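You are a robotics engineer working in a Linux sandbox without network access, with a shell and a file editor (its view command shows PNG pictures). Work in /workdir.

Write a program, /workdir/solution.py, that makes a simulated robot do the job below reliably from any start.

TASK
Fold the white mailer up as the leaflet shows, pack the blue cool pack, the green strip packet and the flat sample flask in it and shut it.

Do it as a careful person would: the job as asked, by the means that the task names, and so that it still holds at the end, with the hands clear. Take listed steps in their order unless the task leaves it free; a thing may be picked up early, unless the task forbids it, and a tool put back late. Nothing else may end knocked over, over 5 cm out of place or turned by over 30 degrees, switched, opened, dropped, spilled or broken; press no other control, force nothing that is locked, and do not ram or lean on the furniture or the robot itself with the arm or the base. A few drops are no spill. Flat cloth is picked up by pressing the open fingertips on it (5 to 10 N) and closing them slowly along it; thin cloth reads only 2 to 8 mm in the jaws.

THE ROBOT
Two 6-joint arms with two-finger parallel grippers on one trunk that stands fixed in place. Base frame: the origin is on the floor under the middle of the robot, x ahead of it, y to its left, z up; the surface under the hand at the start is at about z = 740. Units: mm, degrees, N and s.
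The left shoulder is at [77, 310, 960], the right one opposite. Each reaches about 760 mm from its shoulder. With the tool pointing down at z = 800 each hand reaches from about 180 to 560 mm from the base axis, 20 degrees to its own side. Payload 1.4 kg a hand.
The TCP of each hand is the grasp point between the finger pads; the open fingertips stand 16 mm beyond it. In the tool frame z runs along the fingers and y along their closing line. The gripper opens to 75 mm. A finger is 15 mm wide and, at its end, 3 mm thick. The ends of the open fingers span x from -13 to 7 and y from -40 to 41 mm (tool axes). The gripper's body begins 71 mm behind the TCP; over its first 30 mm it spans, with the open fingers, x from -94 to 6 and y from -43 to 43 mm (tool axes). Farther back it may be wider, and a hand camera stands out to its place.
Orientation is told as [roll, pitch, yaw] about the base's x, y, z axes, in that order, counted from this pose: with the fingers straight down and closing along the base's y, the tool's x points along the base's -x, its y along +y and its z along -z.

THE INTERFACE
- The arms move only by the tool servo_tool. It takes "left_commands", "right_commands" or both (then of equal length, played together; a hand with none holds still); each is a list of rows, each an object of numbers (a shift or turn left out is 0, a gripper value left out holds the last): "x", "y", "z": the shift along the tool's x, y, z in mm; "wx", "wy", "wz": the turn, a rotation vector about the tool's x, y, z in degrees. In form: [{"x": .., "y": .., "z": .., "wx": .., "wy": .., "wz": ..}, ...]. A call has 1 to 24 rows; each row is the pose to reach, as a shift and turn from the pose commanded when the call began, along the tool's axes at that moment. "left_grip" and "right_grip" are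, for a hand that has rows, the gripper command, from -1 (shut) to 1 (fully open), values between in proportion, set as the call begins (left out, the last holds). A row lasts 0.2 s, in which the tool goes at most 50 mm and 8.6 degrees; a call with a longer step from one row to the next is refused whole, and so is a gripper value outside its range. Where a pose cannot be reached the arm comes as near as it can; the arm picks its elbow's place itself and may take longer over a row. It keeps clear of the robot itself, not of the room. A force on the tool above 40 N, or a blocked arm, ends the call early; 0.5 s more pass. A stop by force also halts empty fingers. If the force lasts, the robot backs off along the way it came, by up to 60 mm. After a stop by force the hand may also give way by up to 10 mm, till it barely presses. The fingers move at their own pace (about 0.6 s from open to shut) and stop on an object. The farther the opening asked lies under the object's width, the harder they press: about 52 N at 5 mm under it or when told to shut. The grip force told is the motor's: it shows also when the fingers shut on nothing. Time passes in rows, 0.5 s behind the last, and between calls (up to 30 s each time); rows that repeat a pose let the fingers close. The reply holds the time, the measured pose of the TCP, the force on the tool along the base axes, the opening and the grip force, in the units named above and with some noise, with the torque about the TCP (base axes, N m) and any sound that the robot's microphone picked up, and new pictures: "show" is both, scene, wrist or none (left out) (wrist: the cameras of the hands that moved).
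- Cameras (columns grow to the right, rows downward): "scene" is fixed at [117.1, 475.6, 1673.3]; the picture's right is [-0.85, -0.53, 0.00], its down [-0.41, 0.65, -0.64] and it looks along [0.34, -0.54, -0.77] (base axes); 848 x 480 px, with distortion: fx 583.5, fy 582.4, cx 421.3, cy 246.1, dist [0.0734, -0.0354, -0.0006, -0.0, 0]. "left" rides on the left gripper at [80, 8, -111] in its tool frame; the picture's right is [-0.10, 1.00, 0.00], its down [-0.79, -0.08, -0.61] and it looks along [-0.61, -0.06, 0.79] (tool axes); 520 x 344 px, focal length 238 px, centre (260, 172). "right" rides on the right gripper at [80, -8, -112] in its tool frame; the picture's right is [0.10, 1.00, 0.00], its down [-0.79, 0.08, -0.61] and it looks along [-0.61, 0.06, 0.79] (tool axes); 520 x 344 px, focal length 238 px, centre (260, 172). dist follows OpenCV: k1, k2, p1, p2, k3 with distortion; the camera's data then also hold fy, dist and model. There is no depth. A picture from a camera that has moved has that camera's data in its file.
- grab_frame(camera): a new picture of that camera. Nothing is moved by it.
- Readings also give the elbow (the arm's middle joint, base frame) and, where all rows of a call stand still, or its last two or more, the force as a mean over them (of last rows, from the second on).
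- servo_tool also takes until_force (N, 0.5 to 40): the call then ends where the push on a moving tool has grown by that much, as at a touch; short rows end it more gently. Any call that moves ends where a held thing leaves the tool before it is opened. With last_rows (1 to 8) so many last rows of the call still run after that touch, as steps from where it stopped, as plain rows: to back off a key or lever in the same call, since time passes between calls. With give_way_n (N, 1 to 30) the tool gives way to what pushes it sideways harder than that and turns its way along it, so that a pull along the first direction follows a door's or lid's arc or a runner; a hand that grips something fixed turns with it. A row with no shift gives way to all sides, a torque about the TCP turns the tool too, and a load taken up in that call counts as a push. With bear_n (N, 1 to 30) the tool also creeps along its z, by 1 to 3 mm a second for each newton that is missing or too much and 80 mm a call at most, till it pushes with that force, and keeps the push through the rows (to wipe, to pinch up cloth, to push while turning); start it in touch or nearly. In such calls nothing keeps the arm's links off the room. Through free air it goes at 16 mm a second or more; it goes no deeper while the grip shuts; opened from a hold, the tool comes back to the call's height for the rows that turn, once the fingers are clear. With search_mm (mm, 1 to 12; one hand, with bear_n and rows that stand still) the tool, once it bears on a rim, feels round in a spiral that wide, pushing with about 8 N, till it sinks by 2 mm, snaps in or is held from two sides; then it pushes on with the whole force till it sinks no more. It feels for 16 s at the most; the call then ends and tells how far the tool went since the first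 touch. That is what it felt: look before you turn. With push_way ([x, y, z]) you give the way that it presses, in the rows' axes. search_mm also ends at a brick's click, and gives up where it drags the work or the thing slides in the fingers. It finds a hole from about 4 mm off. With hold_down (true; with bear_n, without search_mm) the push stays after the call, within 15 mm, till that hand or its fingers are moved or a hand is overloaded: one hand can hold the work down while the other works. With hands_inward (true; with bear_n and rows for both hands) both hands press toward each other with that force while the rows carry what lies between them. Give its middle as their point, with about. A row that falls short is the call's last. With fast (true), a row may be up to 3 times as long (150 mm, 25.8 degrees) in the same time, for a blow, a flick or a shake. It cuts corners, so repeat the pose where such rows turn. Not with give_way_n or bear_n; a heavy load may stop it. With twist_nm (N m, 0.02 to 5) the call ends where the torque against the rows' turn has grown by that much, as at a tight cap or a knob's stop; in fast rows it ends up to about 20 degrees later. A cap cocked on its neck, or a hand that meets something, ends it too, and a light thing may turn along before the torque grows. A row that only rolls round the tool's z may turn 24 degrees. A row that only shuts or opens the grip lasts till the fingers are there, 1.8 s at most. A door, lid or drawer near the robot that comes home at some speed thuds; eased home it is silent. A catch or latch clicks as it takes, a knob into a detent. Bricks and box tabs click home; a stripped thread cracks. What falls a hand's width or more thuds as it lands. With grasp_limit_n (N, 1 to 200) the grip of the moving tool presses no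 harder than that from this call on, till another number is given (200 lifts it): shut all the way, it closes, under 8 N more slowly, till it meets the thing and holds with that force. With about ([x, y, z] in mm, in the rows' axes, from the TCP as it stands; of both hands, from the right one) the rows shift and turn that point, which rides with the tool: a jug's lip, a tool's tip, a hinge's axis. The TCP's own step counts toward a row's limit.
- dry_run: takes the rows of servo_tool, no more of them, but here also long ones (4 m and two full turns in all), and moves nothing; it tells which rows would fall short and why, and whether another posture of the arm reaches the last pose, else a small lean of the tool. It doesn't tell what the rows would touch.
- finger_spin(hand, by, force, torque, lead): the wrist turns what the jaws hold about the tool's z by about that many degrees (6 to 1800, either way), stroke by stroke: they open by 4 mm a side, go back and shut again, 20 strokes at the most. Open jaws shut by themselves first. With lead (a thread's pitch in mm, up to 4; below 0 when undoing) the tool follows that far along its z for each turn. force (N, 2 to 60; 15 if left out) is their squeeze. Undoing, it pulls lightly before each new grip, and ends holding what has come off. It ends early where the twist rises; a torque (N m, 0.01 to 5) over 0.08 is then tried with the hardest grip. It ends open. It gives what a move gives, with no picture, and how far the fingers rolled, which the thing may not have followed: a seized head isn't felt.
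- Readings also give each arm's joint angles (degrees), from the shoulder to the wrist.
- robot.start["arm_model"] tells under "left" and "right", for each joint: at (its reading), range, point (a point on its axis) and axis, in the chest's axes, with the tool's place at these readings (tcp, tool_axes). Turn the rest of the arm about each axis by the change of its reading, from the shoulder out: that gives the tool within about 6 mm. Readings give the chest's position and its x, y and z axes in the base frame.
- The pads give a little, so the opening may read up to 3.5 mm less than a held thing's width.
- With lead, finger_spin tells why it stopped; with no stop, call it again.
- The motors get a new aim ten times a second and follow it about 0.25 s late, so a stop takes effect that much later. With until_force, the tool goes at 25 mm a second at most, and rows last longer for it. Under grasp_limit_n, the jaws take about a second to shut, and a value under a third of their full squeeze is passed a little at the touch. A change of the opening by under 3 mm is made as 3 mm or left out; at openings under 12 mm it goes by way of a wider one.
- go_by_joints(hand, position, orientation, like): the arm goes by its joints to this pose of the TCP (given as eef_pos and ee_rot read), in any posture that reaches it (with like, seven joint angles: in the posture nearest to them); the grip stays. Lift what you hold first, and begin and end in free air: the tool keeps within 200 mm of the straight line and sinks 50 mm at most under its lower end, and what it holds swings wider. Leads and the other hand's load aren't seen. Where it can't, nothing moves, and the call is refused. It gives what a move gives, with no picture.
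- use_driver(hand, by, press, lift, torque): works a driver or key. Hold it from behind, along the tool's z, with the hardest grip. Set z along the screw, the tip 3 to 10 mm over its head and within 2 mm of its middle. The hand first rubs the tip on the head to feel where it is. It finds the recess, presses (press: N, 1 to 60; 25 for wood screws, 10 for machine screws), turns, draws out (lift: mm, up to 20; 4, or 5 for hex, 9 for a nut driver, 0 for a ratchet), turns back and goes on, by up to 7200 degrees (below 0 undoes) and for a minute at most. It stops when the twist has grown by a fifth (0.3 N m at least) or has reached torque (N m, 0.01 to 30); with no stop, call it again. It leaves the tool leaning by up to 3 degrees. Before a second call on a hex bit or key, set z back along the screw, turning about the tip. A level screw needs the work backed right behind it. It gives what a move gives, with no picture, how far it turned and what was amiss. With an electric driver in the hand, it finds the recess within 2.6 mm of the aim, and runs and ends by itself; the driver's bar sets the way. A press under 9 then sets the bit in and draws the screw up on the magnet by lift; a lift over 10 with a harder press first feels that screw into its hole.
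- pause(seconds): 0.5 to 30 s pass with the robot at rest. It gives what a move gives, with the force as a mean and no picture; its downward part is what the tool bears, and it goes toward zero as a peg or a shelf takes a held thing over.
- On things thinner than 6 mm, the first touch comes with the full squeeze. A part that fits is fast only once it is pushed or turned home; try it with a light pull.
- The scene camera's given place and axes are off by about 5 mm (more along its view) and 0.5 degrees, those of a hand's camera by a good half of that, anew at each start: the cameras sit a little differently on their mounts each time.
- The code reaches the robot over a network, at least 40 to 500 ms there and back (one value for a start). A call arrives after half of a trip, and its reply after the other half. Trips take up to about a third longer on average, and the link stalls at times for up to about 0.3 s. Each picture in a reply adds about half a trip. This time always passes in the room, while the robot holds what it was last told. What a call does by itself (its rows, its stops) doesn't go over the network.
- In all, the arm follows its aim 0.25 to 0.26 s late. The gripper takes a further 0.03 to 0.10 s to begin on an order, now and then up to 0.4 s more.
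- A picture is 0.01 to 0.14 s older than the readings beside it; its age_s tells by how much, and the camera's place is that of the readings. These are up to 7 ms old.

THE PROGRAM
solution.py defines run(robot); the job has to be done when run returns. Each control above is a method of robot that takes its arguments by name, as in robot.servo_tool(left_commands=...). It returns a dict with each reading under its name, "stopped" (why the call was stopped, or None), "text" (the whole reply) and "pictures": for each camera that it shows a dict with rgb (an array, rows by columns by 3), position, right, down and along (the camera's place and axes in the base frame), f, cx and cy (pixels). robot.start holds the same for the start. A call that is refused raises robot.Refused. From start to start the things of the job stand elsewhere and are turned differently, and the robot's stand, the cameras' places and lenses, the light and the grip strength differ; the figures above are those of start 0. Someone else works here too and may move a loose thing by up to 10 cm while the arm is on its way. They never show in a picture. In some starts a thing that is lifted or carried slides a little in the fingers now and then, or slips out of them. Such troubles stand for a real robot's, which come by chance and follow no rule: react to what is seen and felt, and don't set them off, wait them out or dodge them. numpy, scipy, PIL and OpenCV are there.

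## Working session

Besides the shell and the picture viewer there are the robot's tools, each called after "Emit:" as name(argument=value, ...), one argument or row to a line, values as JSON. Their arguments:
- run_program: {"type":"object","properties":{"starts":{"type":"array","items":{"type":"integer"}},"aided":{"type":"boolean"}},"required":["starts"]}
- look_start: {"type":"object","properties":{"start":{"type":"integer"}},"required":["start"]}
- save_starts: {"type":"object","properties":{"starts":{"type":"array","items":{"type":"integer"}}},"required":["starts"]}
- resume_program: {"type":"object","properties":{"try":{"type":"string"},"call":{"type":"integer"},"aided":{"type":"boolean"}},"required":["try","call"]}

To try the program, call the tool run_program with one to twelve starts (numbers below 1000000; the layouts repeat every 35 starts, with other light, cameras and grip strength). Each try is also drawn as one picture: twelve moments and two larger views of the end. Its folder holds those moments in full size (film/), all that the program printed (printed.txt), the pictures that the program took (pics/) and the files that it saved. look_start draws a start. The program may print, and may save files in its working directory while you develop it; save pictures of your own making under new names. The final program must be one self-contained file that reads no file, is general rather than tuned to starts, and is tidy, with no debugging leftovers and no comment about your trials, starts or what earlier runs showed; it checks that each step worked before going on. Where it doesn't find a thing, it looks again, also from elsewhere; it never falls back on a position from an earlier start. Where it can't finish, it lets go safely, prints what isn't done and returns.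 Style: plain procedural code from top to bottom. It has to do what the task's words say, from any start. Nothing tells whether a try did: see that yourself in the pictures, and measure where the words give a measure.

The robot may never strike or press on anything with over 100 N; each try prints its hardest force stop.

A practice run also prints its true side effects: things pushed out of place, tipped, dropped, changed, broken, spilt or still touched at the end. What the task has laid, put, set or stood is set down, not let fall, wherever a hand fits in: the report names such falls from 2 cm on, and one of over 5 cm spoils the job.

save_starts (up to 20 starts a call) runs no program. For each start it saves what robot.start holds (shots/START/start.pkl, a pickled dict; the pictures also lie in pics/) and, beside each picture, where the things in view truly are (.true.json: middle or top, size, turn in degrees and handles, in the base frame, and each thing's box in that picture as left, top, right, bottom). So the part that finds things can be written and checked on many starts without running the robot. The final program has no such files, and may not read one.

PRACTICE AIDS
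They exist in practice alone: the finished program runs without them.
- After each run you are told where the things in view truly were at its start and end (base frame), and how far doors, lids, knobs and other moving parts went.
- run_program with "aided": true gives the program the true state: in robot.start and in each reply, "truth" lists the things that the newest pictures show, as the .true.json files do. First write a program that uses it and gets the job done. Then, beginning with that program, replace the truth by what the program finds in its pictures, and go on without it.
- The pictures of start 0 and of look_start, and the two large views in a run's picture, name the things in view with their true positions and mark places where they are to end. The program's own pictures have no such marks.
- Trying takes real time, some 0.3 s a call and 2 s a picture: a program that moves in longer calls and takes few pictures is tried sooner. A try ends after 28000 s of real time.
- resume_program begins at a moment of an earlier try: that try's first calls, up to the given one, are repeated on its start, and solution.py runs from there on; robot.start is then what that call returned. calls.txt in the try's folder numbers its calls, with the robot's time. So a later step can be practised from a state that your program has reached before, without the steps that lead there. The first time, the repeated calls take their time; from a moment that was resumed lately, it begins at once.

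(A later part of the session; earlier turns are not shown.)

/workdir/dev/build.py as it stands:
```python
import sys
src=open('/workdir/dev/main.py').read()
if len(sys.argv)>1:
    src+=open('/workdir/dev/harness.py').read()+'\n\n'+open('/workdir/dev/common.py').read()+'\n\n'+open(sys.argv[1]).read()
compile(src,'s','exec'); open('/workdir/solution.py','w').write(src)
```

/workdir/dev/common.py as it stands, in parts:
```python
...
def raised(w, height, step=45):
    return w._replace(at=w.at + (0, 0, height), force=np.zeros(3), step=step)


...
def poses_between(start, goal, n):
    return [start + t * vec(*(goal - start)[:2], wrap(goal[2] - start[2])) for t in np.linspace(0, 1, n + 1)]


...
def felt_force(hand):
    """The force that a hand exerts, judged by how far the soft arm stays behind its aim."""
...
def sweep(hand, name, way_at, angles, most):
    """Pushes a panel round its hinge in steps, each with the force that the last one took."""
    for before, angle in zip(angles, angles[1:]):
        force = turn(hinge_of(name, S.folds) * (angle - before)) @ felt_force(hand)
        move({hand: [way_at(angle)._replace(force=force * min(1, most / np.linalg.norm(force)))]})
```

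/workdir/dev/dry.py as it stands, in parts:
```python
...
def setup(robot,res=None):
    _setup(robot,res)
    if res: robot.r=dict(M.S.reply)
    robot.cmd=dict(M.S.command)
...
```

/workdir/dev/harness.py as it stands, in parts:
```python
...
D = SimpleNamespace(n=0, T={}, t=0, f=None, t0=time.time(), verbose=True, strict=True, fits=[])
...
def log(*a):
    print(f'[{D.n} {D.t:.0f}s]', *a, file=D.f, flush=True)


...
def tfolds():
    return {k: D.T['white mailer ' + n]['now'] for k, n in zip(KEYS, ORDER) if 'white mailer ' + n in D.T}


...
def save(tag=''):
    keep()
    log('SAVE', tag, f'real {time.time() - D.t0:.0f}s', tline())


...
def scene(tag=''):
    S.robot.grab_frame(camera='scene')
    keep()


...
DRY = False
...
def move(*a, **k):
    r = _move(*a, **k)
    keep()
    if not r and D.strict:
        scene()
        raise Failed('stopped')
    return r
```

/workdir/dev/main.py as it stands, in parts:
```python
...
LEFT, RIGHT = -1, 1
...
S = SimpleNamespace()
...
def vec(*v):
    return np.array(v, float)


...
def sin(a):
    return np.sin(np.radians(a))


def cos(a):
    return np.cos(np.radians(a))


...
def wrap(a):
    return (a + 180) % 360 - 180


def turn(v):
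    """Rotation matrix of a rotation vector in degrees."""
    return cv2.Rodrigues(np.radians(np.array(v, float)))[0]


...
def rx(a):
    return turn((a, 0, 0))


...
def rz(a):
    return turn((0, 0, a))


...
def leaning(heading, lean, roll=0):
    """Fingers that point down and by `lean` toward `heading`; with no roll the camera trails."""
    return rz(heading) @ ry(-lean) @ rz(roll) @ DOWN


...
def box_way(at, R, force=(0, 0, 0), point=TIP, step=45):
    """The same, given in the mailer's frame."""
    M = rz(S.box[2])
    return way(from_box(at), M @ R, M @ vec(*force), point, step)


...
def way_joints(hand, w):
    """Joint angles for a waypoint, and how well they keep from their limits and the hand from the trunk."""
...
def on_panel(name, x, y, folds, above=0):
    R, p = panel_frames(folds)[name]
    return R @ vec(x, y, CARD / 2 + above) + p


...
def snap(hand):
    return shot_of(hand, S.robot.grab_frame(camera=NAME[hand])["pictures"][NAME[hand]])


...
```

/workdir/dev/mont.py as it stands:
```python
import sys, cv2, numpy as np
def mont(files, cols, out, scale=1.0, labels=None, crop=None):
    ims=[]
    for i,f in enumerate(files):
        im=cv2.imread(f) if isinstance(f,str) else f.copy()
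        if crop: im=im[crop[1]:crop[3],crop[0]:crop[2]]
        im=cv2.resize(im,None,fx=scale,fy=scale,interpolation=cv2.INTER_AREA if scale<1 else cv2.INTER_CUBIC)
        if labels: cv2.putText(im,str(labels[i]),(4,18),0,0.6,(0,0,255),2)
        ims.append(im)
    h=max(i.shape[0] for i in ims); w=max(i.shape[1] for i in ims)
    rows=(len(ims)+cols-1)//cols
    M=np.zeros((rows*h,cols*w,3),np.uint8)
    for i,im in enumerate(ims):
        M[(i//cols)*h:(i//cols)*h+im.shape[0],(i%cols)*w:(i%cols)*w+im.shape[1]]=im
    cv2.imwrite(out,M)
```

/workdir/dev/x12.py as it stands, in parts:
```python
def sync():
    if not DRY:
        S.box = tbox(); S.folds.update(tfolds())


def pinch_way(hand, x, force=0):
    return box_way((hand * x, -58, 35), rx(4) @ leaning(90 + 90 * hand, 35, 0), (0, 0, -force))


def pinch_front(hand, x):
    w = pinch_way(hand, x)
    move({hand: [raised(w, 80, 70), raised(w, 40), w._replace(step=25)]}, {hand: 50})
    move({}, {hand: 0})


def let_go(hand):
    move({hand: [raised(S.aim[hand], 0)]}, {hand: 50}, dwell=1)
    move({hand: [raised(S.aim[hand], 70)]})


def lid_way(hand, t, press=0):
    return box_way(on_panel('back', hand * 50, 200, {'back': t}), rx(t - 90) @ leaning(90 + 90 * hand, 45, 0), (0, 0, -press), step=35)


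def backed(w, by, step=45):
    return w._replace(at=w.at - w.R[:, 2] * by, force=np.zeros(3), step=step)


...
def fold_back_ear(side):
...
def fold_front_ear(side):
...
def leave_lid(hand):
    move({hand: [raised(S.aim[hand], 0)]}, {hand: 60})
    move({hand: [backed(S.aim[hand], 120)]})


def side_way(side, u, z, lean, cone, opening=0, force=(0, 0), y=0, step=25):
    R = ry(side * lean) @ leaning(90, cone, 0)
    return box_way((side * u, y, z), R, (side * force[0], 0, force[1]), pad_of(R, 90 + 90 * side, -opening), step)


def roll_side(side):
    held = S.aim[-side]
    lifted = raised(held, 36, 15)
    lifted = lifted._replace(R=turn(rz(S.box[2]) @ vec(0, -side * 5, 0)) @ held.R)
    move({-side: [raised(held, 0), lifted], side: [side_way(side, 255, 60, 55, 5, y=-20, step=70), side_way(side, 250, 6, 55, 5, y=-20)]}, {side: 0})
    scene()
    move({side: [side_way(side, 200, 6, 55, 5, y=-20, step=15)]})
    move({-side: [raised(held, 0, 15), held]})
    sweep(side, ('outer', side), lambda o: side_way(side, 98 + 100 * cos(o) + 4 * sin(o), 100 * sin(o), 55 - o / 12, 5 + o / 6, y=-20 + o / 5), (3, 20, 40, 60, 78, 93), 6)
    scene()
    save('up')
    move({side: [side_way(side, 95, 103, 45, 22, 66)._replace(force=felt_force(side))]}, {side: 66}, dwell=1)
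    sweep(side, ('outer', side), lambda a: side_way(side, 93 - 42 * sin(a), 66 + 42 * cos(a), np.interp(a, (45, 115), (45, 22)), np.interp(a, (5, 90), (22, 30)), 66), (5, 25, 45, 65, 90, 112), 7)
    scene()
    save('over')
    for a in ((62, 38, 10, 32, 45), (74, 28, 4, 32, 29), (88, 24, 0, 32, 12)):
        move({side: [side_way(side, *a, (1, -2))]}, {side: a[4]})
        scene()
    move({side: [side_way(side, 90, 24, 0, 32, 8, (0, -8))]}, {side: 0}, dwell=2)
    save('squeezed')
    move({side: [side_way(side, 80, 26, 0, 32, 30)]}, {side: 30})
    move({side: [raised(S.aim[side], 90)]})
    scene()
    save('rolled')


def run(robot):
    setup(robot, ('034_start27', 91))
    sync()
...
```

```bash
cd /workdir/dev; cat > g9.py <<'E'
from srch import *
for box in ((410,0,-90),(430,0,-90),(390,0,-90)):
  S.box=vec(*box)
  for phi in (30,40,50,60):
    for t in (75,82,90):
        w=box_way(on_panel('back',-50,200,{'back':t}),rx(t-90)@leaning(0,phi,0))
        print(box,phi,t,[way_joints(LEFT,w._replace(at=w.at-w.R[:,2]*b))[0][3].round() for b in (0,60,90,120)])
E
python g9.py | sed 's/np.float64//g' | head -36
```

```text
(410, 0, -90) 30 75 [(96.0), (103.0), (106.0), (110.0)]
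(410, 0, -90) 30 82 [(75.0), (95.0), (102.0), (106.0)]
(410, 0, -90) 30 90 [(55.0), (67.0), (74.0), (81.0)]
(410, 0, -90) 40 75 [(90.0), (101.0), (105.0), (109.0)]
(410, 0, -90) 40 82 [(64.0), (78.0), (88.0), (103.0)]
(410, 0, -90) 40 90 [(46.0), (59.0), (66.0), (73.0)]
(410, 0, -90) 50 75 [(71.0), (94.0), (104.0), (108.0)]
(410, 0, -90) 50 82 [(54.0), (69.0), (78.0), (87.0)]
(410, 0, -90) 50 90 [(37.0), (51.0), (59.0), (67.0)]
(410, 0, -90) 60 75 [(58.0), (78.0), (91.0), (109.0)]
(410, 0, -90) 60 82 [(43.0), (61.0), (71.0), (82.0)]
(410, 0, -90) 60 90 [(27.0), (45.0), (55.0), (65.0)]
(430, 0, -90) 30 75 [(96.0), (103.0), (106.0), (109.0)]
(430, 0, -90) 30 82 [(85.0), (98.0), (102.0), (105.0)]
(430, 0, -90) 30 90 [(59.0), (71.0), (78.0), (86.0)]
(430, 0, -90) 40 75 [(92.0), (101.0), (104.0), (108.0)]
(430, 0, -90) 40 82 [(70.0), (87.0), (100.0), (104.0)]
(430, 0, -90) 40 90 [(50.0), (62.0), (69.0), (77.0)]
(430, 0, -90) 50 75 [(83.0), (98.0), (103.0), (108.0)]
(430, 0, -90) 50 82 [(59.0), (74.0), (84.0), (96.0)]
(430, 0, -90) 50 90 [(41.0), (55.0), (62.0), (71.0)]
(430, 0, -90) 60 75 [(65.0), (89.0), (102.0), (109.0)]
(430, 0, -90) 60 82 [(47.0), (66.0), (76.0), (87.0)]
(430, 0, -90) 60 90 [(31.0), (48.0), (58.0), (68.0)]
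(390, 0, -90) 30 75 [(96.0), (104.0), (107.0), (110.0)]
(390, 0, -90) 30 82 [(69.0), (83.0), (94.0), (107.0)]
(390, 0, -90) 30 90 [(52.0), (64.0), (70.0), (77.0)]
(390, 0, -90) 40 75 [(76.0), (101.0), (105.0), (109.0)]
(390, 0, -90) 40 82 [(59.0), (73.0), (81.0), (90.0)]
(390, 0, -90) 40 90 [(43.0), (56.0), (63.0), (70.0)]
(390, 0, -90) 50 75 [(64.0), (82.0), (93.0), (109.0)]
(390, 0, -90) 50 82 [(49.0), (65.0), (73.0), (82.0)]
(390, 0, -90) 50 90 [(34.0), (49.0), (57.0), (65.0)]
(390, 0, -90) 60 75 [(52.0), (72.0), (83.0), (95.0)]
(390, 0, -90) 60 82 [(38.0), (57.0), (67.0), (78.0)]
(390, 0, -90) 60 90 [(24.0), (42.0), (52.0), (63.0)]
```

```bash
cd /workdir/dev; python - <<'E'
s=open('x12.py').read()
s=s[:s.index('def run')]+'''def carry(hand, goal, way_of):
    ways = []
    for S.box in poses_between(S.box, goal, 1 + int(abs(wrap(goal[2] - S.box[2])) / 10)):
        ways.append(way_of(0))
    move({hand: ways[1:] + [way_of(1)]})
    sync()


def run(robot):
    setup(robot, ('034_start27', 91))
    sync()
    carry(LEFT, vec(395, 0, -80), lambda k: lid_way(LEFT, 83, 10 * k))
    save('turned')
    fold_back_ear(RIGHT)
    carry(LEFT, vec(395, 0, -90), lambda k: lid_way(LEFT, 90))
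    w = lid_way(RIGHT, 90)
    move({RIGHT: [box_way((230, 30, 190), leaning(175, 50, -30)), backed(w, 105), w]}, {RIGHT: 60})
    move({}, {RIGHT: 0})
    leave_lid(LEFT)
    carry(RIGHT, vec(395, 0, -100), lambda k: lid_way(RIGHT, 83, 10 * k))
    fold_back_ear(LEFT)
    save('back ears')
    carry(RIGHT, vec(400, 0, -90), lambda k: lid_way(RIGHT, 89))
    move({LEFT: [box_way((-200, -20, 120), leaning(0, 35, 0))]})
    leave_lid(RIGHT)
    sync()
    pinch_front(LEFT, 55)
    move({LEFT: [pinch_way(LEFT, 55, 8)]})
    sync()
    fold_front_ear(RIGHT)
    let_go(LEFT)
    sync()
    move({LEFT: [box_way((-200, -40, 130), leaning(0, 35, 0))]})
    pinch_front(RIGHT, 50)
    move({RIGHT: [pinch_way(RIGHT, 50, 8)]})
    sync()
    fold_front_ear(LEFT)
    scene()
    save('ears')
    if not DRY and min(tfolds()[n, LEFT] for n in ('front ear', 'back ear')) < 60: return
    sync()
    roll_side(LEFT)
'''
s=s.replace("backed(S.aim[hand], 120)","backed(S.aim[hand], 105)")
open('x12.py','w').write(s)
E
python build.py x12.py && python dry.py
```

```text
sim time 97.19999999999996 calls 183
```

Emit:
resume_program(
  try="034_start27",
  call=91,
  aided=true,
)

```text
start 27: the program ran to its end; ended at 249 s after 92 calls; force stops 0; side effects: kit box front is still touched; picture: runs/036_start27/film.png
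truly, at the start (base frame, mm): white mailer middle [361.0, 37.0, 741.0], turned -91.0 degrees; blue cool pack middle [421.0, 439.0, 748.0], turned 39.0 degrees; white mailer inside top [365.0, 37.0, 743.0], turned -91.0 degrees; green strip packet middle [592.0, 240.0, 748.0], turned -155.0 degrees; flat sample flask middle [461.0, -242.0, 750.0], turned 96.0 degrees; white mailer left inner wall middle [364.0, 236.0, 741.0], turned to 0.0 degrees (shut 90.0, open 0.0); white mailer right outer wall middle [359.0, -93.0, 741.0], turned to -0.0 degrees (shut 90.0, open 0.0); white mailer right front ear middle [275.0, -80.0, 741.0], turned to -0.0 degrees (shut 90.0, open 0.0); white mailer right wall top middle [359.0, -128.0, 741.0], turned to 0.0 degrees (shut 90.0, open 0.0); white mailer left wall top middle [363.0, 202.0, 741.0], turned to 0.0 degrees (shut 90.0, open 0.0); white mailer right inner wall middle [358.0, -162.0, 741.0], turned to 0.0 degrees (shut 90.0, open 0.0); white mailer left outer wall middle [363.0, 167.0, 741.0], turned to -0.0 degrees (shut 90.0, open 0.0); white mailer right back ear middle [443.0, -83.0, 741.0], turned to 0.0 degrees (shut 90.0, open 0.0); white mailer front wall middle [276.0, 38.0, 741.0], turned to 0.0 degrees (shut 90.0, open 0.0); white mailer left front ear middle [278.0, 157.0, 741.0], turned to -0.0 degrees (shut 90.0, open 0.0); white mailer left back ear middle [447.0, 155.0, 741.0], turned to 0.0 degrees (shut 90.0, open 0.0)
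truly, at the end (base frame, mm): white mailer middle [409.0, -8.0, 742.0], turned -96.0 degrees; blue cool pack middle [421.0, 439.0, 748.0], turned 39.0 degrees; white mailer inside top [413.0, -8.0, 743.0], turned -96.0 degrees; green strip packet middle [585.0, 261.0, 748.0], turned 176.0 degrees; flat sample flask middle [433.0, -286.0, 750.0], turned 131.0 degrees; white mailer right front ear middle [368.0, -99.0, 773.0], turned to 89.0 degrees (shut 90.0, open 0.0); white mailer left inner wall middle [420.0, 103.0, 812.0], turned to 63.8 degrees (shut 90.0, open 0.0); white mailer front wall middle [354.0, -2.0, 773.0], turned to 87.5 degrees (shut 90.0, open 0.0); white mailer left lid wing middle [498.0, 94.0, 855.0], turned to 0.2 degrees (shut 90.0, open 0.0); white mailer left wall top middle [423.0, 130.0, 794.0], turned to 35.7 degrees (shut 90.0, open 0.0); white mailer right outer wall middle [396.0, -137.0, 742.0], turned to 0.6 degrees (shut 90.0, open 0.0); white mailer left back ear middle [456.0, 84.0, 776.0], turned to 88.8 degrees (shut 90.0, open 0.0); white mailer right back ear middle [437.0, -102.0, 776.0], turned to 98.4 degrees (shut 90.0, open 0.0); white mailer left front ear middle [387.0, 90.0, 773.0], turned to 89.0 degrees (shut 90.0, open 0.0); white mailer left outer wall middle [421.0, 110.0, 766.0], turned to 50.9 degrees (shut 90.0, open 0.0); white mailer lid middle [487.0, -15.0, 854.0], turned to 0.6 degrees (shut 90.0, open 0.0)
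truly, parts that move: white mailer left inner wall turns from 90 (shut) to 0 (open) degrees: 0 at the start, 0 to 73.5 on the way, 63.8 at the end; white mailer right outer wall turns from 90 (shut) to 0 (open) degrees: -0 at the start, -0 to 2 on the way, 0.6 at the end; white mailer right front ear turns from 90 (shut) to 0 (open) degrees: -0 at the start, -8.4 to 172 on the way, 89 at the end; white mailer right wall top turns from 90 (shut) to 0 (open) degrees: 0 at the start, 0 to 0.5 on the way, 0.5 at the end; white mailer left wall top turns from 90 (shut) to 0 (open) degrees: 0 at the start, 0 to 72.5 on the way, 35.7 at the end; white mailer right inner wall turns from 90 (shut) to 0 (open) degrees: 0 at the start, 0 to 0.3 on the way, 0.3 at the end; white mailer left outer wall turns from 90 (shut) to 0 (open) degrees: -0 at the start, -0 to 90.4 on the way, 50.9 at the end; white mailer right back ear turns from 90 (shut) to 0 (open) degrees: 0 at the start, -1.1 to 172 on the way, 98.4 at the end
```

```bash
cd /workdir; cat > dev/lg.py <<'E'
# prints a run's log, showing only the folds that changed
import sys,re,glob
f=glob.glob(f'/workdir/runs/{sys.argv[1]}*/log.txt')[0]; lo=int(sys.argv[2]) if len(sys.argv)>2 else 0; hi=int(sys.argv[3]) if len(sys.argv)>3 else 1e9
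last={}
for l in open(f):
    l=re.sub(r'\[ +','[',re.sub(r' +',' ',l.rstrip())); m=re.match(r'\[(\d+) ',l)
    if '| box' in l:
        a,b=l.split('| box'); now=dict(re.findall(r'(\w+)=(-?\d+)',b)); rest=re.sub(r' \w+=-?\d+','',b)
        ch=[f'{k}={now.get(k,0)}' for k in {**now,**last} if abs(int(now.get(k,0))-int(last.get(k,0)))>1]
        for c in ch: last[c.split('=')[0]]=c.split('=')[1]
        l=a+'|'+rest+' '+' '.join(ch)
    if not m or lo<=int(m.group(1))<=hi: print(l[:260])
E
cat > dev/mo.py <<'E'
import sys,glob; sys.path.insert(0,'/workdir/dev')
from mont import mont
d=glob.glob(f'/workdir/runs/{sys.argv[1]}*')[0]; cam=sys.argv[2] if len(sys.argv)>2 else 'scene'
fs=sorted(glob.glob(d+f'/pics/*_{cam}.png'))
if len(sys.argv)>3: fs=eval('fs['+sys.argv[3]+']')
print(len(fs))
mont(fs,4 if cam=='scene' else 3,'/workdir/dev/z.png',1.1 if cam=='scene' else .9,[f.split('/')[-1][:3] for f in fs],crop=(300,130,620,420) if cam=='scene' else None)
E
python dev/lg.py 036; python dev/mo.py 036
```

```text
[92 153s] L aim[-50 72 146] tip[-51 74 144] f[0 0 -9] w2 | 402 5 -81 F=83 B=83 lfe=-6 rfe=-6
[92 153s] SAVE turned real 137s box 402 5 -81 F=83 B=83 lfe=-6 rfe=-6
[93 156s] R aim[112 84 16] tip[112 85 18] f[0 0 0] w0 | 402 5 -81 
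[94 157s] R aim[127 67 16] tip[127 64 9] f[0 0 1] w0 | 402 5 -81 
[95 157s] R aim[127 47 16] tip[129 52 17] f[0 -1 1] w0 | 401 5 -82 Lid=2 rbe=12
[96 158s] R aim[116 30 16] tip[115 32 18] f[-1 -1 1] w0 | 400 6 -82 rbe=42
[97 159s] R aim[97 23 16] tip[97 25 17] f[-1 -1 1] w0 | 400 6 -82 rbe=70
[98 160s] R aim[80 26 16] tip[79 27 20] f[-1 0 0] w0 | 400 6 -82 rbe=101
[99 161s] R aim[69 35 16] tip[69 33 15] f[-1 1 0] w0 | 400 6 -82 rbe=127
[100 162s] R aim[63 45 16] tip[61 40 13] f[-1 2 0] w0 | 400 6 -82 rbe=165
[101 162s] R aim[62 51 16] tip[60 46 15] f[0 2 0] w0 | 402 5 -81 B=80 Lid=5 rbe=172
[102 163s] R aim[62 51 16] tip[60 47 15] f[0 3 0] w0 | 402 5 -81 
[105 167s] R aim[163 -3 71] tip[165 -3 68] f[0 0 1] w0 | 402 5 -81 rbe=99
[106 168s] L aim[-50 54 147] tip[-48 55 149] f[0 0 0] w2 | 398 2 -91 B=86
[107 171s] R aim[50 54 147] tip[52 55 151] f[-1 0 -1] w60 | 397 2 -91 
[108 172s] R aim[50 54 147] tip[52 53 148] f[-1 0 0] w2 | 398 2 -92 
[109 174s] L aim[-49 50 147] tip[-47 48 147] f[0 0 0] w60 | 399 3 -92 
[110 175s] L aim[-123 49 222] tip[-122 46 219] f[0 0 1] w60 | 399 3 -92 Lid=3
[111 176s] R aim[50 72 146] tip[52 76 145] f[0 -1 -10] w2 | 406 2 -101 B=82
[112 179s] L aim[-112 84 16] tip[-113 84 19] f[0 0 -1] w0 | 406 2 -101 
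[113 180s] L aim[-127 67 16] tip[-127 63 8] f[0 1 1] w0 | 406 2 -101 
[114 180s] L aim[-127 47 16] tip[-131 54 16] f[0 -1 1] w0 | 406 2 -101 lbe=14
[115 181s] L aim[-116 30 16] tip[-122 39 17] f[1 -2 1] w0 | 405 1 -101 lbe=37
[116 182s] L aim[-97 23 16] tip[-93 24 17] f[1 -1 1] w0 | 406 1 -101 lbe=117
[117 183s] L aim[-80 27 16] tip[-72 19 20] f[0 0 0] w0 | 407 2 -102 lbe=143
[118 184s] L aim[-69 36 16] tip[-67 34 17] f[0 1 0] w0 | 407 2 -102 lbe=167
[119 185s] L aim[-63 46 16] tip[-65 41 16] f[1 2 -1] w0 | 411 2 -104 B=78 Lid=6 lbe=170
[120 186s] L aim[-62 51 16] tip[-63 47 15] f[1 3 -1] w0 | 413 1 -105 Lid=8 lbe=172
[121 186s] L aim[-62 51 16] tip[-62 49 15] f[2 4 -1] w0 | 414 1 -105 B=76
[124 190s] L aim[-163 -3 71] tip[-162 -5 70] f[0 0 0] w0 | 411 0 -103 
[124 190s] SAVE back ears real 292s box 411 0 -103 F=83 B=77 Lid=8 lfe=-6 lbe=172 rfe=-6 rbe=98
[125 192s] R aim[50 57 147] tip[51 56 149] f[0 0 -1] w2 | 404 2 -92 B=87 Lid=2
[126 194s] L aim[-200 -20 120] tip[-201 -21 118] f[0 0 0] w0 | 404 2 -92 
[127 195s] R aim[50 54 147] tip[50 54 149] f[0 0 0] w60 | 404 2 -92 B=82 Lid=0
[128 196s] R aim[124 58 222] tip[124 56 216] f[0 0 1] w60 | 404 2 -92 
[129 198s] L aim[-55 -58 35] tip[-54 -59 34] f[0 0 1] w50 | 404 2 -92 
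[130 200s] L aim[-55 -58 35] tip[-55 -59 32] f[-1 0 1] w2 | 409 0 -94 F=85 B=80
[131 200s] L aim[-55 -58 35] tip[-55 -60 31] f[-1 0 -6] w2 | 409 0 -94 
[132 202s] R aim[122 -120 24] tip[123 -122 24] f[0 0 0] w60 | 409 0 -94 
[133 203s] R aim[136 -98 26] tip[137 -99 27] f[-1 0 -1] w60 | 409 0 -94 rfe=-3
[134 204s] R aim[136 -72 28] tip[136 -81 28] f[-1 1 -2] w60 | 409 0 -94 rfe=20
[135 205s] R aim[118 -56 30] tip[118 -60 29] f[-1 1 -2] w60 | 409 0 -94 rfe=54
[136 206s] R aim[97 -54 30] tip[97 -52 29] f[-1 0 -2] w60 | 409 0 -94 rfe=84
[137 207s] R aim[81 -57 30] tip[81 -59 28] f[-1 -1 -1] w60 | 409 0 -94 rfe=110
[138 208s] R aim[66 -58 35] tip[75 -59 29] f[-1 -1 1] w4 | 409 1 -93 rfe=172
[139 209s] R aim[70 -58 35] tip[74 -57 31] f[0 -1 1] w40 | 409 1 -93 rfe=131
[140 210s] R aim[70 -58 105] tip[73 -56 103] f[0 -1 1] w40 | 409 1 -93 rfe=91
[141 212s] L aim[-55 -65 35] tip[-56 -68 31] f[0 0 2] w50 | 409 1 -93 rfe=89
[142 213s] L aim[-55 -65 105] tip[-56 -65 101] f[0 0 1] w50 | 409 1 -93 
[143 214s] L aim[-200 -40 130] tip[-201 -43 130] f[0 0 0] w50 | 409 1 -93 
[144 215s] R aim[50 -58 35] tip[50 -61 36] f[0 1 -1] w50 | 409 1 -93 
[145 216s] R aim[50 -58 35] tip[51 -61 34] f[0 0 0] w3 | 410 0 -94 
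[146 217s] R aim[50 -58 35] tip[52 -62 33] f[0 0 -8] w3 | 410 0 -94 
[147 219s] L aim[-122 -120 25] tip[-121 -119 25] f[0 0 0] w60 | 410 0 -94 
[148 220s] L aim[-136 -98 26] tip[-134 -105 26] f[-1 1 0] w60 | 411 0 -95 lfe=4
[149 221s] L aim[-136 -72 28] tip[-134 -84 27] f[-1 3 0] w60 | 415 -3 -97 lfe=28
[150 222s] L aim[-118 -56 30] tip[-117 -50 32] f[1 2 -1] w60 | 416 -4 -98 lfe=78
[151 223s] L aim[-97 -54 30] tip[-91 -44 33] f[1 0 -1] w60 | 416 -4 -98 lfe=113
[152 224s] L aim[-81 -57 30] tip[-77 -52 32] f[0 -1 -1] w60 | 416 -4 -98 lfe=133
[153 225s] L aim[-66 -58 35] tip[-69 -55 33] f[0 -1 1] w7 | 415 -2 -97 lfe=172
[154 226s] L aim[-70 -58 35] tip[-71 -56 33] f[0 -1 1] w40 | 415 -2 -97 lfe=152
[155 227s] L aim[-70 -58 105] tip[-72 -58 103] f[0 0 1] w40 | 415 -2 -97 lfe=92
[156 227s] SAVE ears real 426s box 415 -2 -97 F=86 B=79 lfe=91 lbe=100 rfe=89 rbe=98
[157 230s] L aim[-250 -20 6] tip[-250 -22 7] f[0 0 0] w0 R aim[52 -61 71] tip[56 -64 67] f[-1 0 0] w3 | 409 -1 -95 tilt15 F=71 B=77 lfe=89 lbe=100 rO=2
[159 231s] L aim[-200 -20 6] tip[-207 -18 1] f[1 0 1] w0 | 404 -12 -96 tilt14 F=73 lO=3 lT=2 lI=2
[160 232s] R aim[52 -61 35] tip[62 -65 33] f[-3 1 -10] w3 | 408 -10 -96 F=88 lO=8 lT=6 lI=5 rO=0
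[161 234s] L aim[-193 -16 34] tip[-191 -18 32] f[0 0 1] w0 | 408 -10 -96 lO=20 lT=9 lI=8
[162 234s] L aim[-177 -12 64] tip[-175 -15 62] f[0 0 1] w0 | 408 -10 -96 lO=37 lT=7 lI=6
[163 236s] L aim[-151 -8 87] tip[-150 -8 88] f[0 0 1] w0 | 408 -10 -96 lO=57
[164 237s] L aim[-123 -4 98] tip[-122 -4 98] f[1 0 1] w0 | 408 -10 -96 lO=74
[165 238s] L aim[-97 -1 100] tip[-95 0 103] f[1 0 0] w0 | 408 -10 -96 lO=90
[166 238s] SAVE up real 468s box 408 -10 -96 F=88 B=77 lfe=90 lbe=100 lO=90 lT=6 lI=6 rfe=89 rbe=98
[167 239s] L aim[-118 0 80] tip[-117 -1 82] f[1 0 -1] w66 | 408 -10 -96 
[168 240s] L aim[-99 0 81] tip[-106 2 77] f[2 0 0] w66 | 408 -10 -96 lT=18 lI=13
[169 240s] L aim[-87 0 72] tip[-91 2 71] f[3 0 -1] w66 | 408 -10 -96 lT=38
[170 241s] L aim[-81 0 63] tip[-79 1 62] f[1 0 -1] w66 | 408 -10 -96 lT=60
[171 242s] L aim[-80 0 49] tip[-78 0 50] f[0 0 -1] w66 | 408 -10 -96 lT=72 lI=20
[172 243s] L aim[-84 0 37] tip[-80 1 42] f[0 0 -3] w66 | 408 -10 -96 lT=69 lI=38
[173 243s] SAVE over real 487s box 408 -10 -96 F=88 B=77 lfe=90 lbe=100 lO=90 lT=69 lI=38 rfe=89 rbe=98
[174 244s] L aim[-84 0 34] tip[-83 0 35] f[-1 0 -2] w45 | 408 -10 -96 lT=63 lI=74
[176 245s] L aim[-88 0 27] tip[-88 1 32] f[-1 1 -4] w27 | 409 -9 -96 lbe=89 lT=59
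[178 246s] L aim[-94 0 24] tip[-93 0 31] f[-1 2 -5] w14 | 409 -9 -96 lT=57
[180 247s] L aim[-94 0 24] tip[-95 0 29] f[0 1 -10] w9 | 409 -9 -96 
[180 247s] SAVE squeezed real 508s box 409 -9 -96 F=88 B=77 lfe=90 lbe=90 lO=90 lT=58 lI=74 rfe=89 rbe=98
[181 248s] L aim[-95 0 26] tip[-91 0 27] f[0 0 0] w31 | 409 -8 -96 lT=46
[182 249s] L aim[-95 0 116] tip[-93 0 115] f[0 0 1] w30 | 409 -8 -96 lO=51 lT=36
[183 249s] SAVE rolled real 518s box 409 -8 -96 F=88 B=77 lfe=89 lbe=89 lO=51 lT=36 lI=64 rfe=89 rbe=98
10
```

View /workdir/dev/z.png

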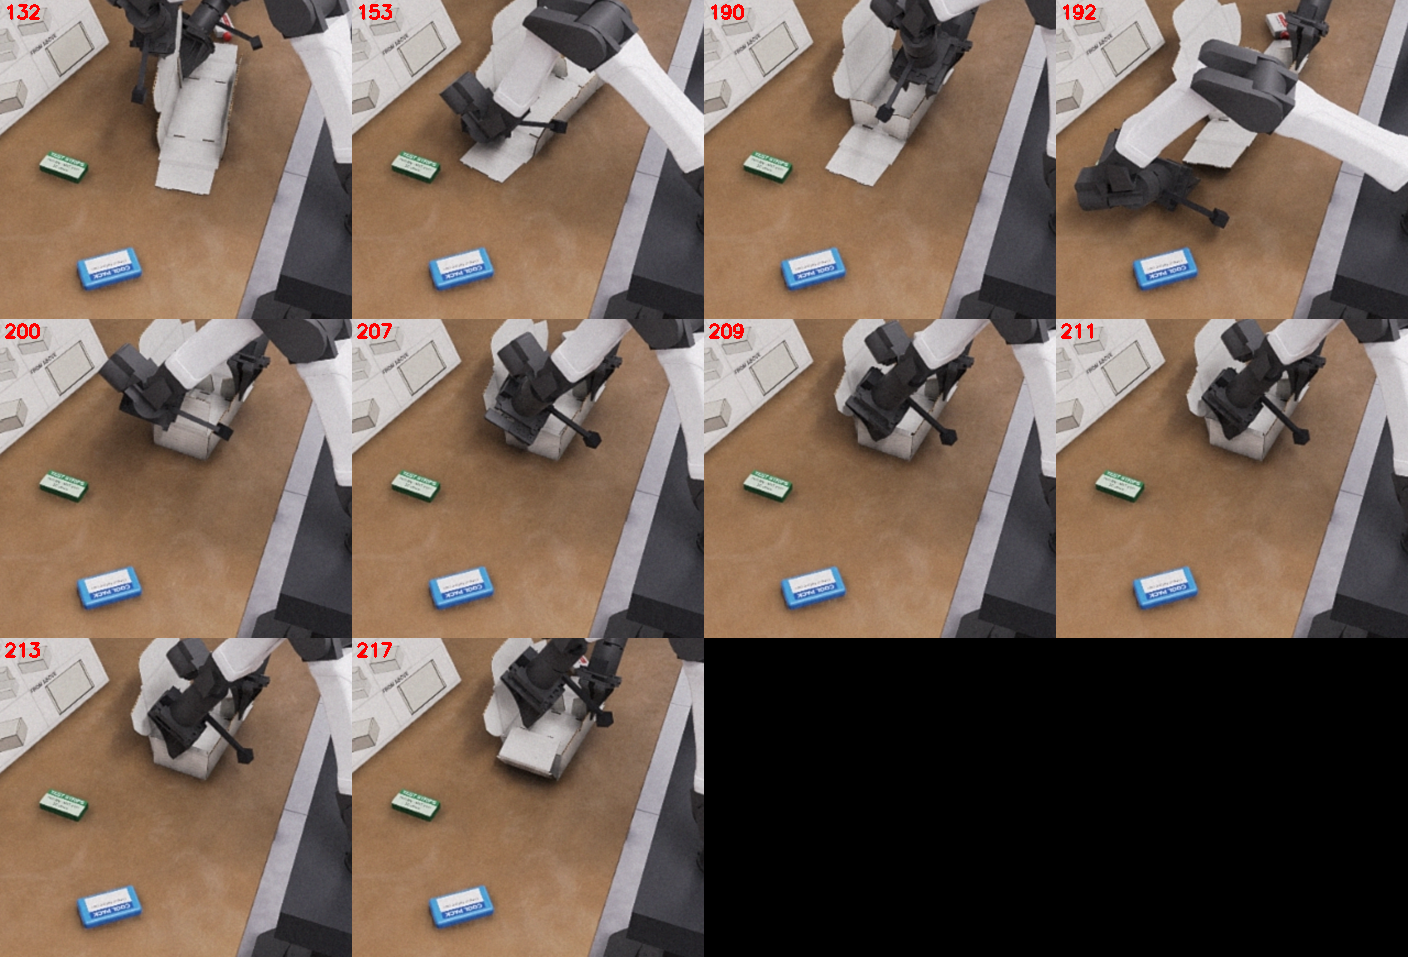

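```bash
cd /workdir/dev
python - <<'E'
s=open('x12.py').read()
a=s.index('def roll_side'); b=s.index('def carry')
s=s[:a]+'''def roll_side(side):
    held = S.aim[-side]
    lifted = raised(held, 36, 15)
    lifted = lifted._replace(R=turn(rz(S.box[2]) @ vec(0, -side * 6, 0)) @ held.R)
    move({-side: [raised(held, 0), lifted], side: [side_way(side, 255, 60, 55, 5, y=15, step=70), side_way(side, 250, 6, 55, 5, y=15)]}, {side: 0})
    scene()
    move({side: [side_way(side, 203, 6, 55, 5, y=15, step=15)]})
    move({-side: [raised(held, 0, 15), held]})
    sweep(side, ('outer', side), lambda o: side_way(side, 98 + 100 * cos(o) + 4 * sin(o), 100 * sin(o), 55 - o / 12, 5 + o / 5, y=15 - o / 5), (3, 20, 45, 70, 93), 6)
    scene()
    save('up')
    move({side: [side_way(side, 95, 103, 45, 25, 66, y=-4)._replace(force=felt_force(side))]}, {side: 66}, dwell=1)
    sweep(side, ('outer', side), lambda a: side_way(side, 93 - 42 * sin(a), 66 + 42 * cos(a), np.interp(a, (45, 115), (45, 22)), np.interp(a, (5, 90), (25, 33)), 66, y=-4), (5, 25, 45, 65, 90, 112), 7)
    scene()
    save('over')
    for a in ((62, 38, 10, 35, 45), (74, 28, 4, 35, 29), (88, 22, 0, 35, 13)):
        move({side: [side_way(side, *a, (1, -4), y=-4)]}, {side: a[4]})
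    scene()
    move({side: [side_way(side, 89, 18, 0, 35, 12, (0, -16), y=-4)]}, dwell=2)
    move({side: [side_way(side, 90, 18, 0, 35, 9, (0, -16), y=-4)]}, {side: 0}, dwell=2)
    save('squeezed')
    move({side: [side_way(side, 80, 26, 0, 35, 30, y=-4)]}, {side: 30})
    move({side: [raised(S.aim[side], 90), box_way((side * 200, -30, 150), leaning(90 + 90 * side, 30, 0))]})
    scene()
    save('rolled')


'''+s[b:]
s=s[:s.index('def run')]+'''def run(robot):
    setup(robot, ('036_start27', 156))
    sync()
    move({LEFT: [box_way((-200, -40, 130), leaning(0, 35, 0))]})
    carry(RIGHT, vec(400, 0, -96), lambda k: pinch_way(RIGHT, 50))
    let_go(RIGHT)
    w = lid_way(RIGHT, 85)
    move({RIGHT: [box_way((170, -30, 190), leaning(180, 45, 0)), backed(w, 105), w]}, {RIGHT: 70})
    move({}, {RIGHT: 0})
    sync()
    carry(RIGHT, vec(400, 0, -92), lambda k: lid_way(RIGHT, 90, 10 * k))
    scene()
    save('held')
    roll_side(LEFT)
'''
open('x13.py','w').write(s)
E
python build.py x13.py && python dry.py
```

```text
call 185 {'left': (6, 4, array([ 39.,  33., 131.,  -1., 106.,  30.]))} gap (999,)
sim time 34.699999999999996 calls 189
```

Emit:
resume_program(
  try="036_start27",
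  call=156,
  aided=true,
)

```text
start 27: the program crashed; ended at 255 s after 28 calls; force stops 0; side effects: kit box lid is still touched; kit box flap is still touched; kit box left side is still touched; kit box left inner is still touched; picture: runs/037_start27/film.png
truly, at the start (base frame, mm): white mailer middle [361.0, 37.0, 741.0], turned -91.0 degrees; blue cool pack middle [421.0, 439.0, 748.0], turned 39.0 degrees; white mailer inside top [365.0, 37.0, 743.0], turned -91.0 degrees; green strip packet middle [592.0, 240.0, 748.0], turned -155.0 degrees; flat sample flask middle [461.0, -242.0, 750.0], turned 96.0 degrees; white mailer left inner wall middle [364.0, 236.0, 741.0], turned to 0.0 degrees (shut 90.0, open 0.0); white mailer right outer wall middle [359.0, -93.0, 741.0], turned to -0.0 degrees (shut 90.0, open 0.0); white mailer right front ear middle [275.0, -80.0, 741.0], turned to -0.0 degrees (shut 90.0, open 0.0); white mailer right wall top middle [359.0, -128.0, 741.0], turned to 0.0 degrees (shut 90.0, open 0.0); white mailer left wall top middle [363.0, 202.0, 741.0], turned to 0.0 degrees (shut 90.0, open 0.0); white mailer right inner wall middle [358.0, -162.0, 741.0], turned to 0.0 degrees (shut 90.0, open 0.0); white mailer left outer wall middle [363.0, 167.0, 741.0], turned to -0.0 degrees (shut 90.0, open 0.0); white mailer right back ear middle [443.0, -83.0, 741.0], turned to 0.0 degrees (shut 90.0, open 0.0); white mailer front wall middle [276.0, 38.0, 741.0], turned to 0.0 degrees (shut 90.0, open 0.0); white mailer left front ear middle [278.0, 157.0, 741.0], turned to -0.0 degrees (shut 90.0, open 0.0); white mailer left back ear middle [447.0, 155.0, 741.0], turned to 0.0 degrees (shut 90.0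, open 0.0)
truly, at the end (base frame, mm): white mailer middle [402.0, 0.0, 742.0], turned -94.0 degrees; blue cool pack middle [421.0, 439.0, 748.0], turned 39.0 degrees; white mailer inside top [406.0, 0.0, 743.0], turned -94.0 degrees; green strip packet middle [585.0, 261.0, 748.0], turned 176.0 degrees; flat sample flask middle [435.0, -278.0, 750.0], turned 123.0 degrees; white mailer left outer wall middle [408.0, 98.0, 773.0], turned to 90.4 degrees (shut 90.0, open 0.0); white mailer left inner wall middle [407.0, 90.0, 776.0], turned to 108.4 degrees (shut 90.0, open 0.0); white mailer left front ear middle [375.0, 97.0, 773.0], turned to 90.0 degrees (shut 90.0, open 0.0); white mailer left wall top middle [408.0, 95.0, 806.0], turned to 68.7 degrees (shut 90.0, open 0.0); white mailer right lid wing middle [452.0, -113.0, 857.0], turned to 0.6 degrees (shut 90.0, open 0.0); white mailer tuck flap middle [459.0, -3.0, 937.0], turned to 0.1 degrees (shut 90.0, open 0.0); white mailer lid middle [459.0, -3.0, 857.0], turned to 3.7 degrees (shut 90.0, open 0.0); white mailer front wall middle [345.0, 4.0, 773.0], turned to 85.7 degrees (shut 90.0, open 0.0); white mailer left lid wing middle [466.0, 107.0, 857.0], turned to 0.2 degrees (shut 90.0, open 0.0); white mailer back wall middle [458.0, -3.0, 773.0], turned to 86.5 degrees (shut 90.0, open 0.0); white mailer right back ear middle [428.0, -93.0, 773.0], turned to 98.3 degrees (shut 90.0, open 0.0)
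truly, parts that move: white mailer left inner wall turns from 90 (shut) to 0 (open) degrees: 0 at the start, -1.3 to 108.4 on the way, 108.4 at the end; white mailer right outer wall turns from 90 (shut) to 0 (open) degrees: -0 at the start, -0 to 1.3 on the way, 1.3 at the end; white mailer right front ear turns from 90 (shut) to 0 (open) degrees: -0 at the start, -5.7 to 172 on the way, 89 at the end; white mailer right wall top turns from 90 (shut) to 0 (open) degrees: 0 at the start, 0 to 0 on the way, 0 at the end; white mailer left wall top turns from 90 (shut) to 0 (open) degrees: 0 at the start, -1.2 to 97.9 on the way, 68.7 at the end; white mailer right inner wall turns from 90 (shut) to 0 (open) degrees: 0 at the start, 0 to 0 on the way, 0 at the end; white mailer left outer wall turns from 90 (shut) to 0 (open) degrees: -0 at the start, -0.8 to 90.7 on the way, 90.4 at the end; white mailer right back ear turns from 90 (shut) to 0 (open) degrees: 0 at the start, -1.1 to 172 on the way, 98.3 at the end
Traceback (most recent call last):
  File "solution.py", line 1000, in run
    roll_side(LEFT)
    ~~~~~~~~~^^^^^^
  File "solution.py", line 968, in roll_side
    move({side: [side_way(side, *a, (1, -4), y=-4)]}, {side: a[4]})
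    ~~~~^^^^^^^^^^^^^^^^^^^^^^^^^^^^^^^^^^^^^^^^^^^^^^^^^^^^^^^^^^^
  File "solution.py", line 763, in move
    raise Failed('stopped')
<run_path>.Failed: stopped
```

```bash
cd /workdir; python dev/lg.py 037; tail -3 runs/037_start27/calls.txt | cut -c1-400
```

```text
[157 228s] L aim[-200 -40 130] tip[-200 -42 131] f[0 0 0] w40 | 415 -2 -97 F=86 B=79 lfe=91 lbe=100 rfe=89 rbe=98
[158 230s] R aim[50 -58 35] tip[49 -56 35] f[0 0 1] w3 | 408 0 -98 lfe=89
[159 231s] R aim[53 -64 35] tip[51 -65 35] f[0 0 0] w50 | 408 0 -98 
[160 232s] R aim[53 -64 105] tip[53 -65 105] f[0 0 0] w50 | 408 0 -98 
[161 234s] R aim[50 67 147] tip[50 68 149] f[0 0 0] w70 | 408 0 -98 
[162 236s] R aim[50 67 147] tip[50 67 147] f[0 0 0] w2 | 412 1 -99 B=83 Lid=2
[163 236s] R aim[50 54 147] tip[54 56 145] f[-1 0 -10] w2 | 407 0 -95 B=88
[164 236s] SAVE held real 304s box 407 0 -95 F=85 B=88 Lid=2 lfe=89 lbe=100 rfe=89 rbe=98
[165 239s] L aim[-250 15 6] tip[-251 17 7] f[0 0 0] w0 R aim[48 50 183] tip[53 46 175] f[-1 0 1] w2 | 401 10 -94 tilt12 Lid=0
[167 240s] L aim[-203 15 6] tip[-207 15 1] f[1 0 1] w0 | 403 2 -95 tilt11 B=78 lO=3
[168 242s] R aim[48 50 147] tip[51 48 145] f[-1 0 -10] w2 | 402 0 -94 B=88 Lid=2 lO=12 lT=7 lI=6
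[169 243s] L aim[-193 11 34] tip[-194 12 33] f[1 0 1] w0 | 402 0 -94 lO=24 lT=9 lI=8
[170 244s] L aim[-172 6 71] tip[-170 4 69] f[0 0 1] w0 | 401 0 -94 lO=47 lT=6 lI=5
[171 245s] L aim[-136 1 94] tip[-134 0 95] f[1 0 1] w0 | 401 0 -94 lO=73
[172 246s] L aim[-97 -4 100] tip[-97 -1 102] f[1 0 0] w0 | 401 0 -94 lfe=93 lO=91 lT=11 lI=9
[173 246s] SAVE up real 335s box 401 0 -94 F=84 B=87 Lid=3 lfe=93 lbe=100 lO=91 lT=11 lI=9 rfe=89 rbe=98
[174 247s] L aim[-118 -4 80] tip[-115 -1 85] f[0 0 -1] w66 | 401 0 -94 F=84 lT=14 lI=12
[175 248s] L aim[-99 -4 81] tip[-103 -2 80] f[1 0 -1] w66 | 401 0 -94 lT=26 lI=14
[176 248s] L aim[-87 -4 72] tip[-90 -4 70] f[1 0 -1] w66 | 401 0 -94 lT=45
[177 249s] L aim[-81 -4 63] tip[-83 -5 61] f[1 0 -1] w66 | 401 0 -94 lT=62
[178 250s] L aim[-80 -4 49] tip[-80 -8 48] f[1 1 -3] w66 | 401 0 -94 lT=82 lI=12
[179 251s] L aim[-84 -4 37] tip[-84 -9 35] f[0 1 -3] w66 | 401 0 -94 lT=92 lI=19
[180 251s] SAVE over real 355s box 401 0 -94 F=85 B=87 Lid=3 lfe=93 lbe=100 lO=91 lT=92 lI=19 rfe=89 rbe=98
[181 252s] L aim[-84 -4 34] tip[-89 -12 27] f[-1 0 -3] w45 | 401 0 -93 F=86 lfe=90 lT=98 lI=43
[182 253s] L aim[-88 -4 27] tip[-93 -15 16] f[-1 0 -2] w29 | 401 0 -93 lI=62
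[183 255s] L aim[-94 -4 22] tip[-100 -14 17] f[0 2 -5] w12 | 402 0 -94 STOP stopped in row 1 (left hand): the held thing left the tool; the commanded pose i Lid=4 lT=69 lI=108
182 253.3 s servo_tool
183 254.7 s servo_tool
184 254.8 s grab_frame
```

```bash
cd /workdir/dev; python - <<'E'
s=open('x13.py').read()
s=s[:s.index('def run')]+'''def run(robot):
    setup(robot, ('037_start27', 182))
    D.strict = False
    side = LEFT
    for a, f in (((78, 20, -6, 35, 27), 3), ((82, 16, -10, 35, 24), 3), ((86, 14, -10, 35, 21), 4), ((89, 12, -10, 35, 18), 6), ((90, 12, -10, 35, 15), 10)):
        move({side: [side_way(side, *a, (1, -f), y=2)]}, {side: a[4]}, dwell=1)
        log(S.reply['text'][:0], {k: v for k, v in tfolds().items() if k[1] == LEFT and k[0] in ('outer', 'top', 'inner')}, S.reply['left_grip_force'])
    snap(LEFT); snap(RIGHT); scene()
    move({side: [side_way(side, 80, 26, 0, 35, 30, y=-4)]}, {side: 30})
    move({side: [raised(S.aim[side], 90)]})
    scene()
    save('rolled')
'''
open('x13.py','w').write(s)
E
python build.py x13.py && python dry.py
```

```text
sim time 7.9 calls 193
```

Emit:
resume_program(
  try="037_start27",
  call=182,
  aided=true,
)

```text
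start 27: the program ran to its end; ended at 262 s after 11 calls; force stops 0; side effects: kit box lid is still touched; kit box flap is still touched; picture: runs/038_start27/film.png
truly, at the start (base frame, mm): white mailer middle [361.0, 37.0, 741.0], turned -91.0 degrees; blue cool pack middle [421.0, 439.0, 748.0], turned 39.0 degrees; white mailer inside top [365.0, 37.0, 743.0], turned -91.0 degrees; green strip packet middle [592.0, 240.0, 748.0], turned -155.0 degrees; flat sample flask middle [461.0, -242.0, 750.0], turned 96.0 degrees; white mailer left inner wall middle [364.0, 236.0, 741.0], turned to 0.0 degrees (shut 90.0, open 0.0); white mailer right outer wall middle [359.0, -93.0, 741.0], turned to -0.0 degrees (shut 90.0, open 0.0); white mailer right front ear middle [275.0, -80.0, 741.0], turned to -0.0 degrees (shut 90.0, open 0.0); white mailer right wall top middle [359.0, -128.0, 741.0], turned to 0.0 degrees (shut 90.0, open 0.0); white mailer left wall top middle [363.0, 202.0, 741.0], turned to 0.0 degrees (shut 90.0, open 0.0); white mailer right inner wall middle [358.0, -162.0, 741.0], turned to 0.0 degrees (shut 90.0, open 0.0); white mailer left outer wall middle [363.0, 167.0, 741.0], turned to -0.0 degrees (shut 90.0, open 0.0); white mailer right back ear middle [443.0, -83.0, 741.0], turned to 0.0 degrees (shut 90.0, open 0.0); white mailer front wall middle [276.0, 38.0, 741.0], turned to 0.0 degrees (shut 90.0, open 0.0); white mailer left front ear middle [278.0, 157.0, 741.0], turned to -0.0 degrees (shut 90.0, open 0.0); white mailer left back ear middle [447.0, 155.0, 741.0], turned to 0.0 degrees (shut 90.0, open 0.0)
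truly, at the end (base frame, mm): white mailer middle [407.0, -2.0, 742.0], turned -95.0 degrees; blue cool pack middle [421.0, 439.0, 748.0], turned 39.0 degrees; white mailer inside top [411.0, -2.0, 743.0], turned -95.0 degrees; green strip packet middle [585.0, 261.0, 748.0], turned 176.0 degrees; flat sample flask middle [435.0, -278.0, 750.0], turned 123.0 degrees; white mailer right lid wing middle [453.0, -117.0, 857.0], turned to 0.6 degrees (shut 90.0, open 0.0); white mailer left wall top middle [415.0, 93.0, 805.0], turned to 75.3 degrees (shut 90.0, open 0.0); white mailer left lid wing middle [474.0, 103.0, 857.0], turned to 0.2 degrees (shut 90.0, open 0.0); white mailer tuck flap middle [464.0, -7.0, 937.0], turned to 0.1 degrees (shut 90.0, open 0.0); white mailer lid middle [464.0, -7.0, 857.0], turned to 2.9 degrees (shut 90.0, open 0.0); white mailer left inner wall middle [415.0, 89.0, 775.0], turned to 103.8 degrees (shut 90.0, open 0.0); white mailer left outer wall middle [416.0, 96.0, 773.0], turned to 89.7 degrees (shut 90.0, open 0.0); white mailer left front ear middle [383.0, 96.0, 773.0], turned to 89.5 degrees (shut 90.0, open 0.0); white mailer right back ear middle [430.0, -96.0, 773.0], turned to 98.3 degrees (shut 90.0, open 0.0); white mailer front wall middle [351.0, 3.0, 773.0], turned to 85.7 degrees (shut 90.0, open 0.0); white mailer back wall middle [462.0, -7.0, 773.0], turned to 87.0 degrees (shut 90.0, open 0.0)
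truly, parts that move: white mailer left inner wall turns from 90 (shut) to 0 (open) degrees: 0 at the start, -1.3 to 109.4 on the way, 103.8 at the end; white mailer right outer wall turns from 90 (shut) to 0 (open) degrees: -0 at the start, -0 to 0.2 on the way, 0.1 at the end; white mailer right front ear turns from 90 (shut) to 0 (open) degrees: -0 at the start, -0 to 89.1 on the way, 89 at the end; white mailer right wall top turns from 90 (shut) to 0 (open) degrees: 0 at the start, 0 to 0 on the way, 0 at the end; white mailer left wall top turns from 90 (shut) to 0 (open) degrees: 0 at the start, -1.2 to 97.9 on the way, 75.3 at the end; white mailer right inner wall turns from 90 (shut) to 0 (open) degrees: 0 at the start, 0 to 0 on the way, 0 at the end; white mailer left outer wall turns from 90 (shut) to 0 (open) degrees: -0 at the start, -0.8 to 90.7 on the way, 89.7 at the end; white mailer right back ear turns from 90 (shut) to 0 (open) degrees: 0 at the start, 0 to 98.4 on the way, 98.3 at the end
```

```bash
cd /workdir; python dev/lg.py 038; cd runs/038_start27; python - <<'E'
import sys,glob; sys.path.insert(0,'/workdir/dev')
from mont import mont
fs=sorted(glob.glob('pics/*.png')); print(fs)
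import cv2
ims=[cv2.imread(f) for f in fs]
ims=[cv2.resize(i[170:400,290:640],(520,344)) if i.shape[1]>600 else i for i in ims]
mont(ims,2,'/workdir/dev/z.png',1.2)
E
```

```text
[183 254s] L aim[-91 2 21] tip[-94 -12 16] f[-1 3 -5] w28 | 403 1 -94 F=86 B=87 Lid=4 lfe=93 lbe=94 lO=90 lT=92 lI=69 rfe=89 rbe=98
[183 254s] {('outer', -1): 90.5, ('top', -1): 92.1, ('inner', -1): 69.0} 13.1
[184 256s] L aim[-94 2 18] tip[-101 -8 17] f[0 2 -5] w22 | 405 1 -95 STOP stopped in row 2 (left hand): the held thing left the tool; the commanded pose i lT=71 lI=101
[184 256s] {('outer', -1): 90.5, ('top', -1): 71.1, ('inner', -1): 101.1} 6.1
[185 257s] L aim[-96 2 16] tip[-105 -7 10] f[0 1 -4] w21 | 407 -1 -95 STOP stopped in row 2 (left hand): the held thing left the tool; the commanded pose i lfe=90 lbe=90 lT=69 lI=109
[185 257s] {('outer', -1): 89.9, ('top', -1): 69.3, ('inner', -1): 109.4} 0.1
[186 258s] L aim[-98 2 14] tip[-104 -7 8] f[0 1 -6] w18 | 407 -2 -96 lT=72
[186 258s] {('outer', -1): 90.4, ('top', -1): 71.9, ('inner', -1): 108.2} 7.4
[187 259s] L aim[-97 2 13] tip[-102 -7 6] f[-1 1 -9] w17 | 407 -2 -96 
[187 259s] {('outer', -1): 90.4, ('top', -1): 72.0, ('inner', -1): 108.1} 15.6
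[191 261s] L aim[-95 -4 26] tip[-97 -9 21] f[0 0 1] w29 | 407 -2 -95 lT=75 lI=104
[192 262s] L aim[-95 -4 116] tip[-95 -5 115] f[0 0 0] w29 | 407 -2 -95 
[193 262s] SAVE rolled real 136s box 407 -2 -95 F=86 B=87 Lid=3 lfe=90 lbe=90 lO=90 lT=75 lI=104 rfe=89 rbe=98
['pics/229_left.png', 'pics/230_right.png', 'pics/231_scene.png', 'pics/234_scene.png']
```

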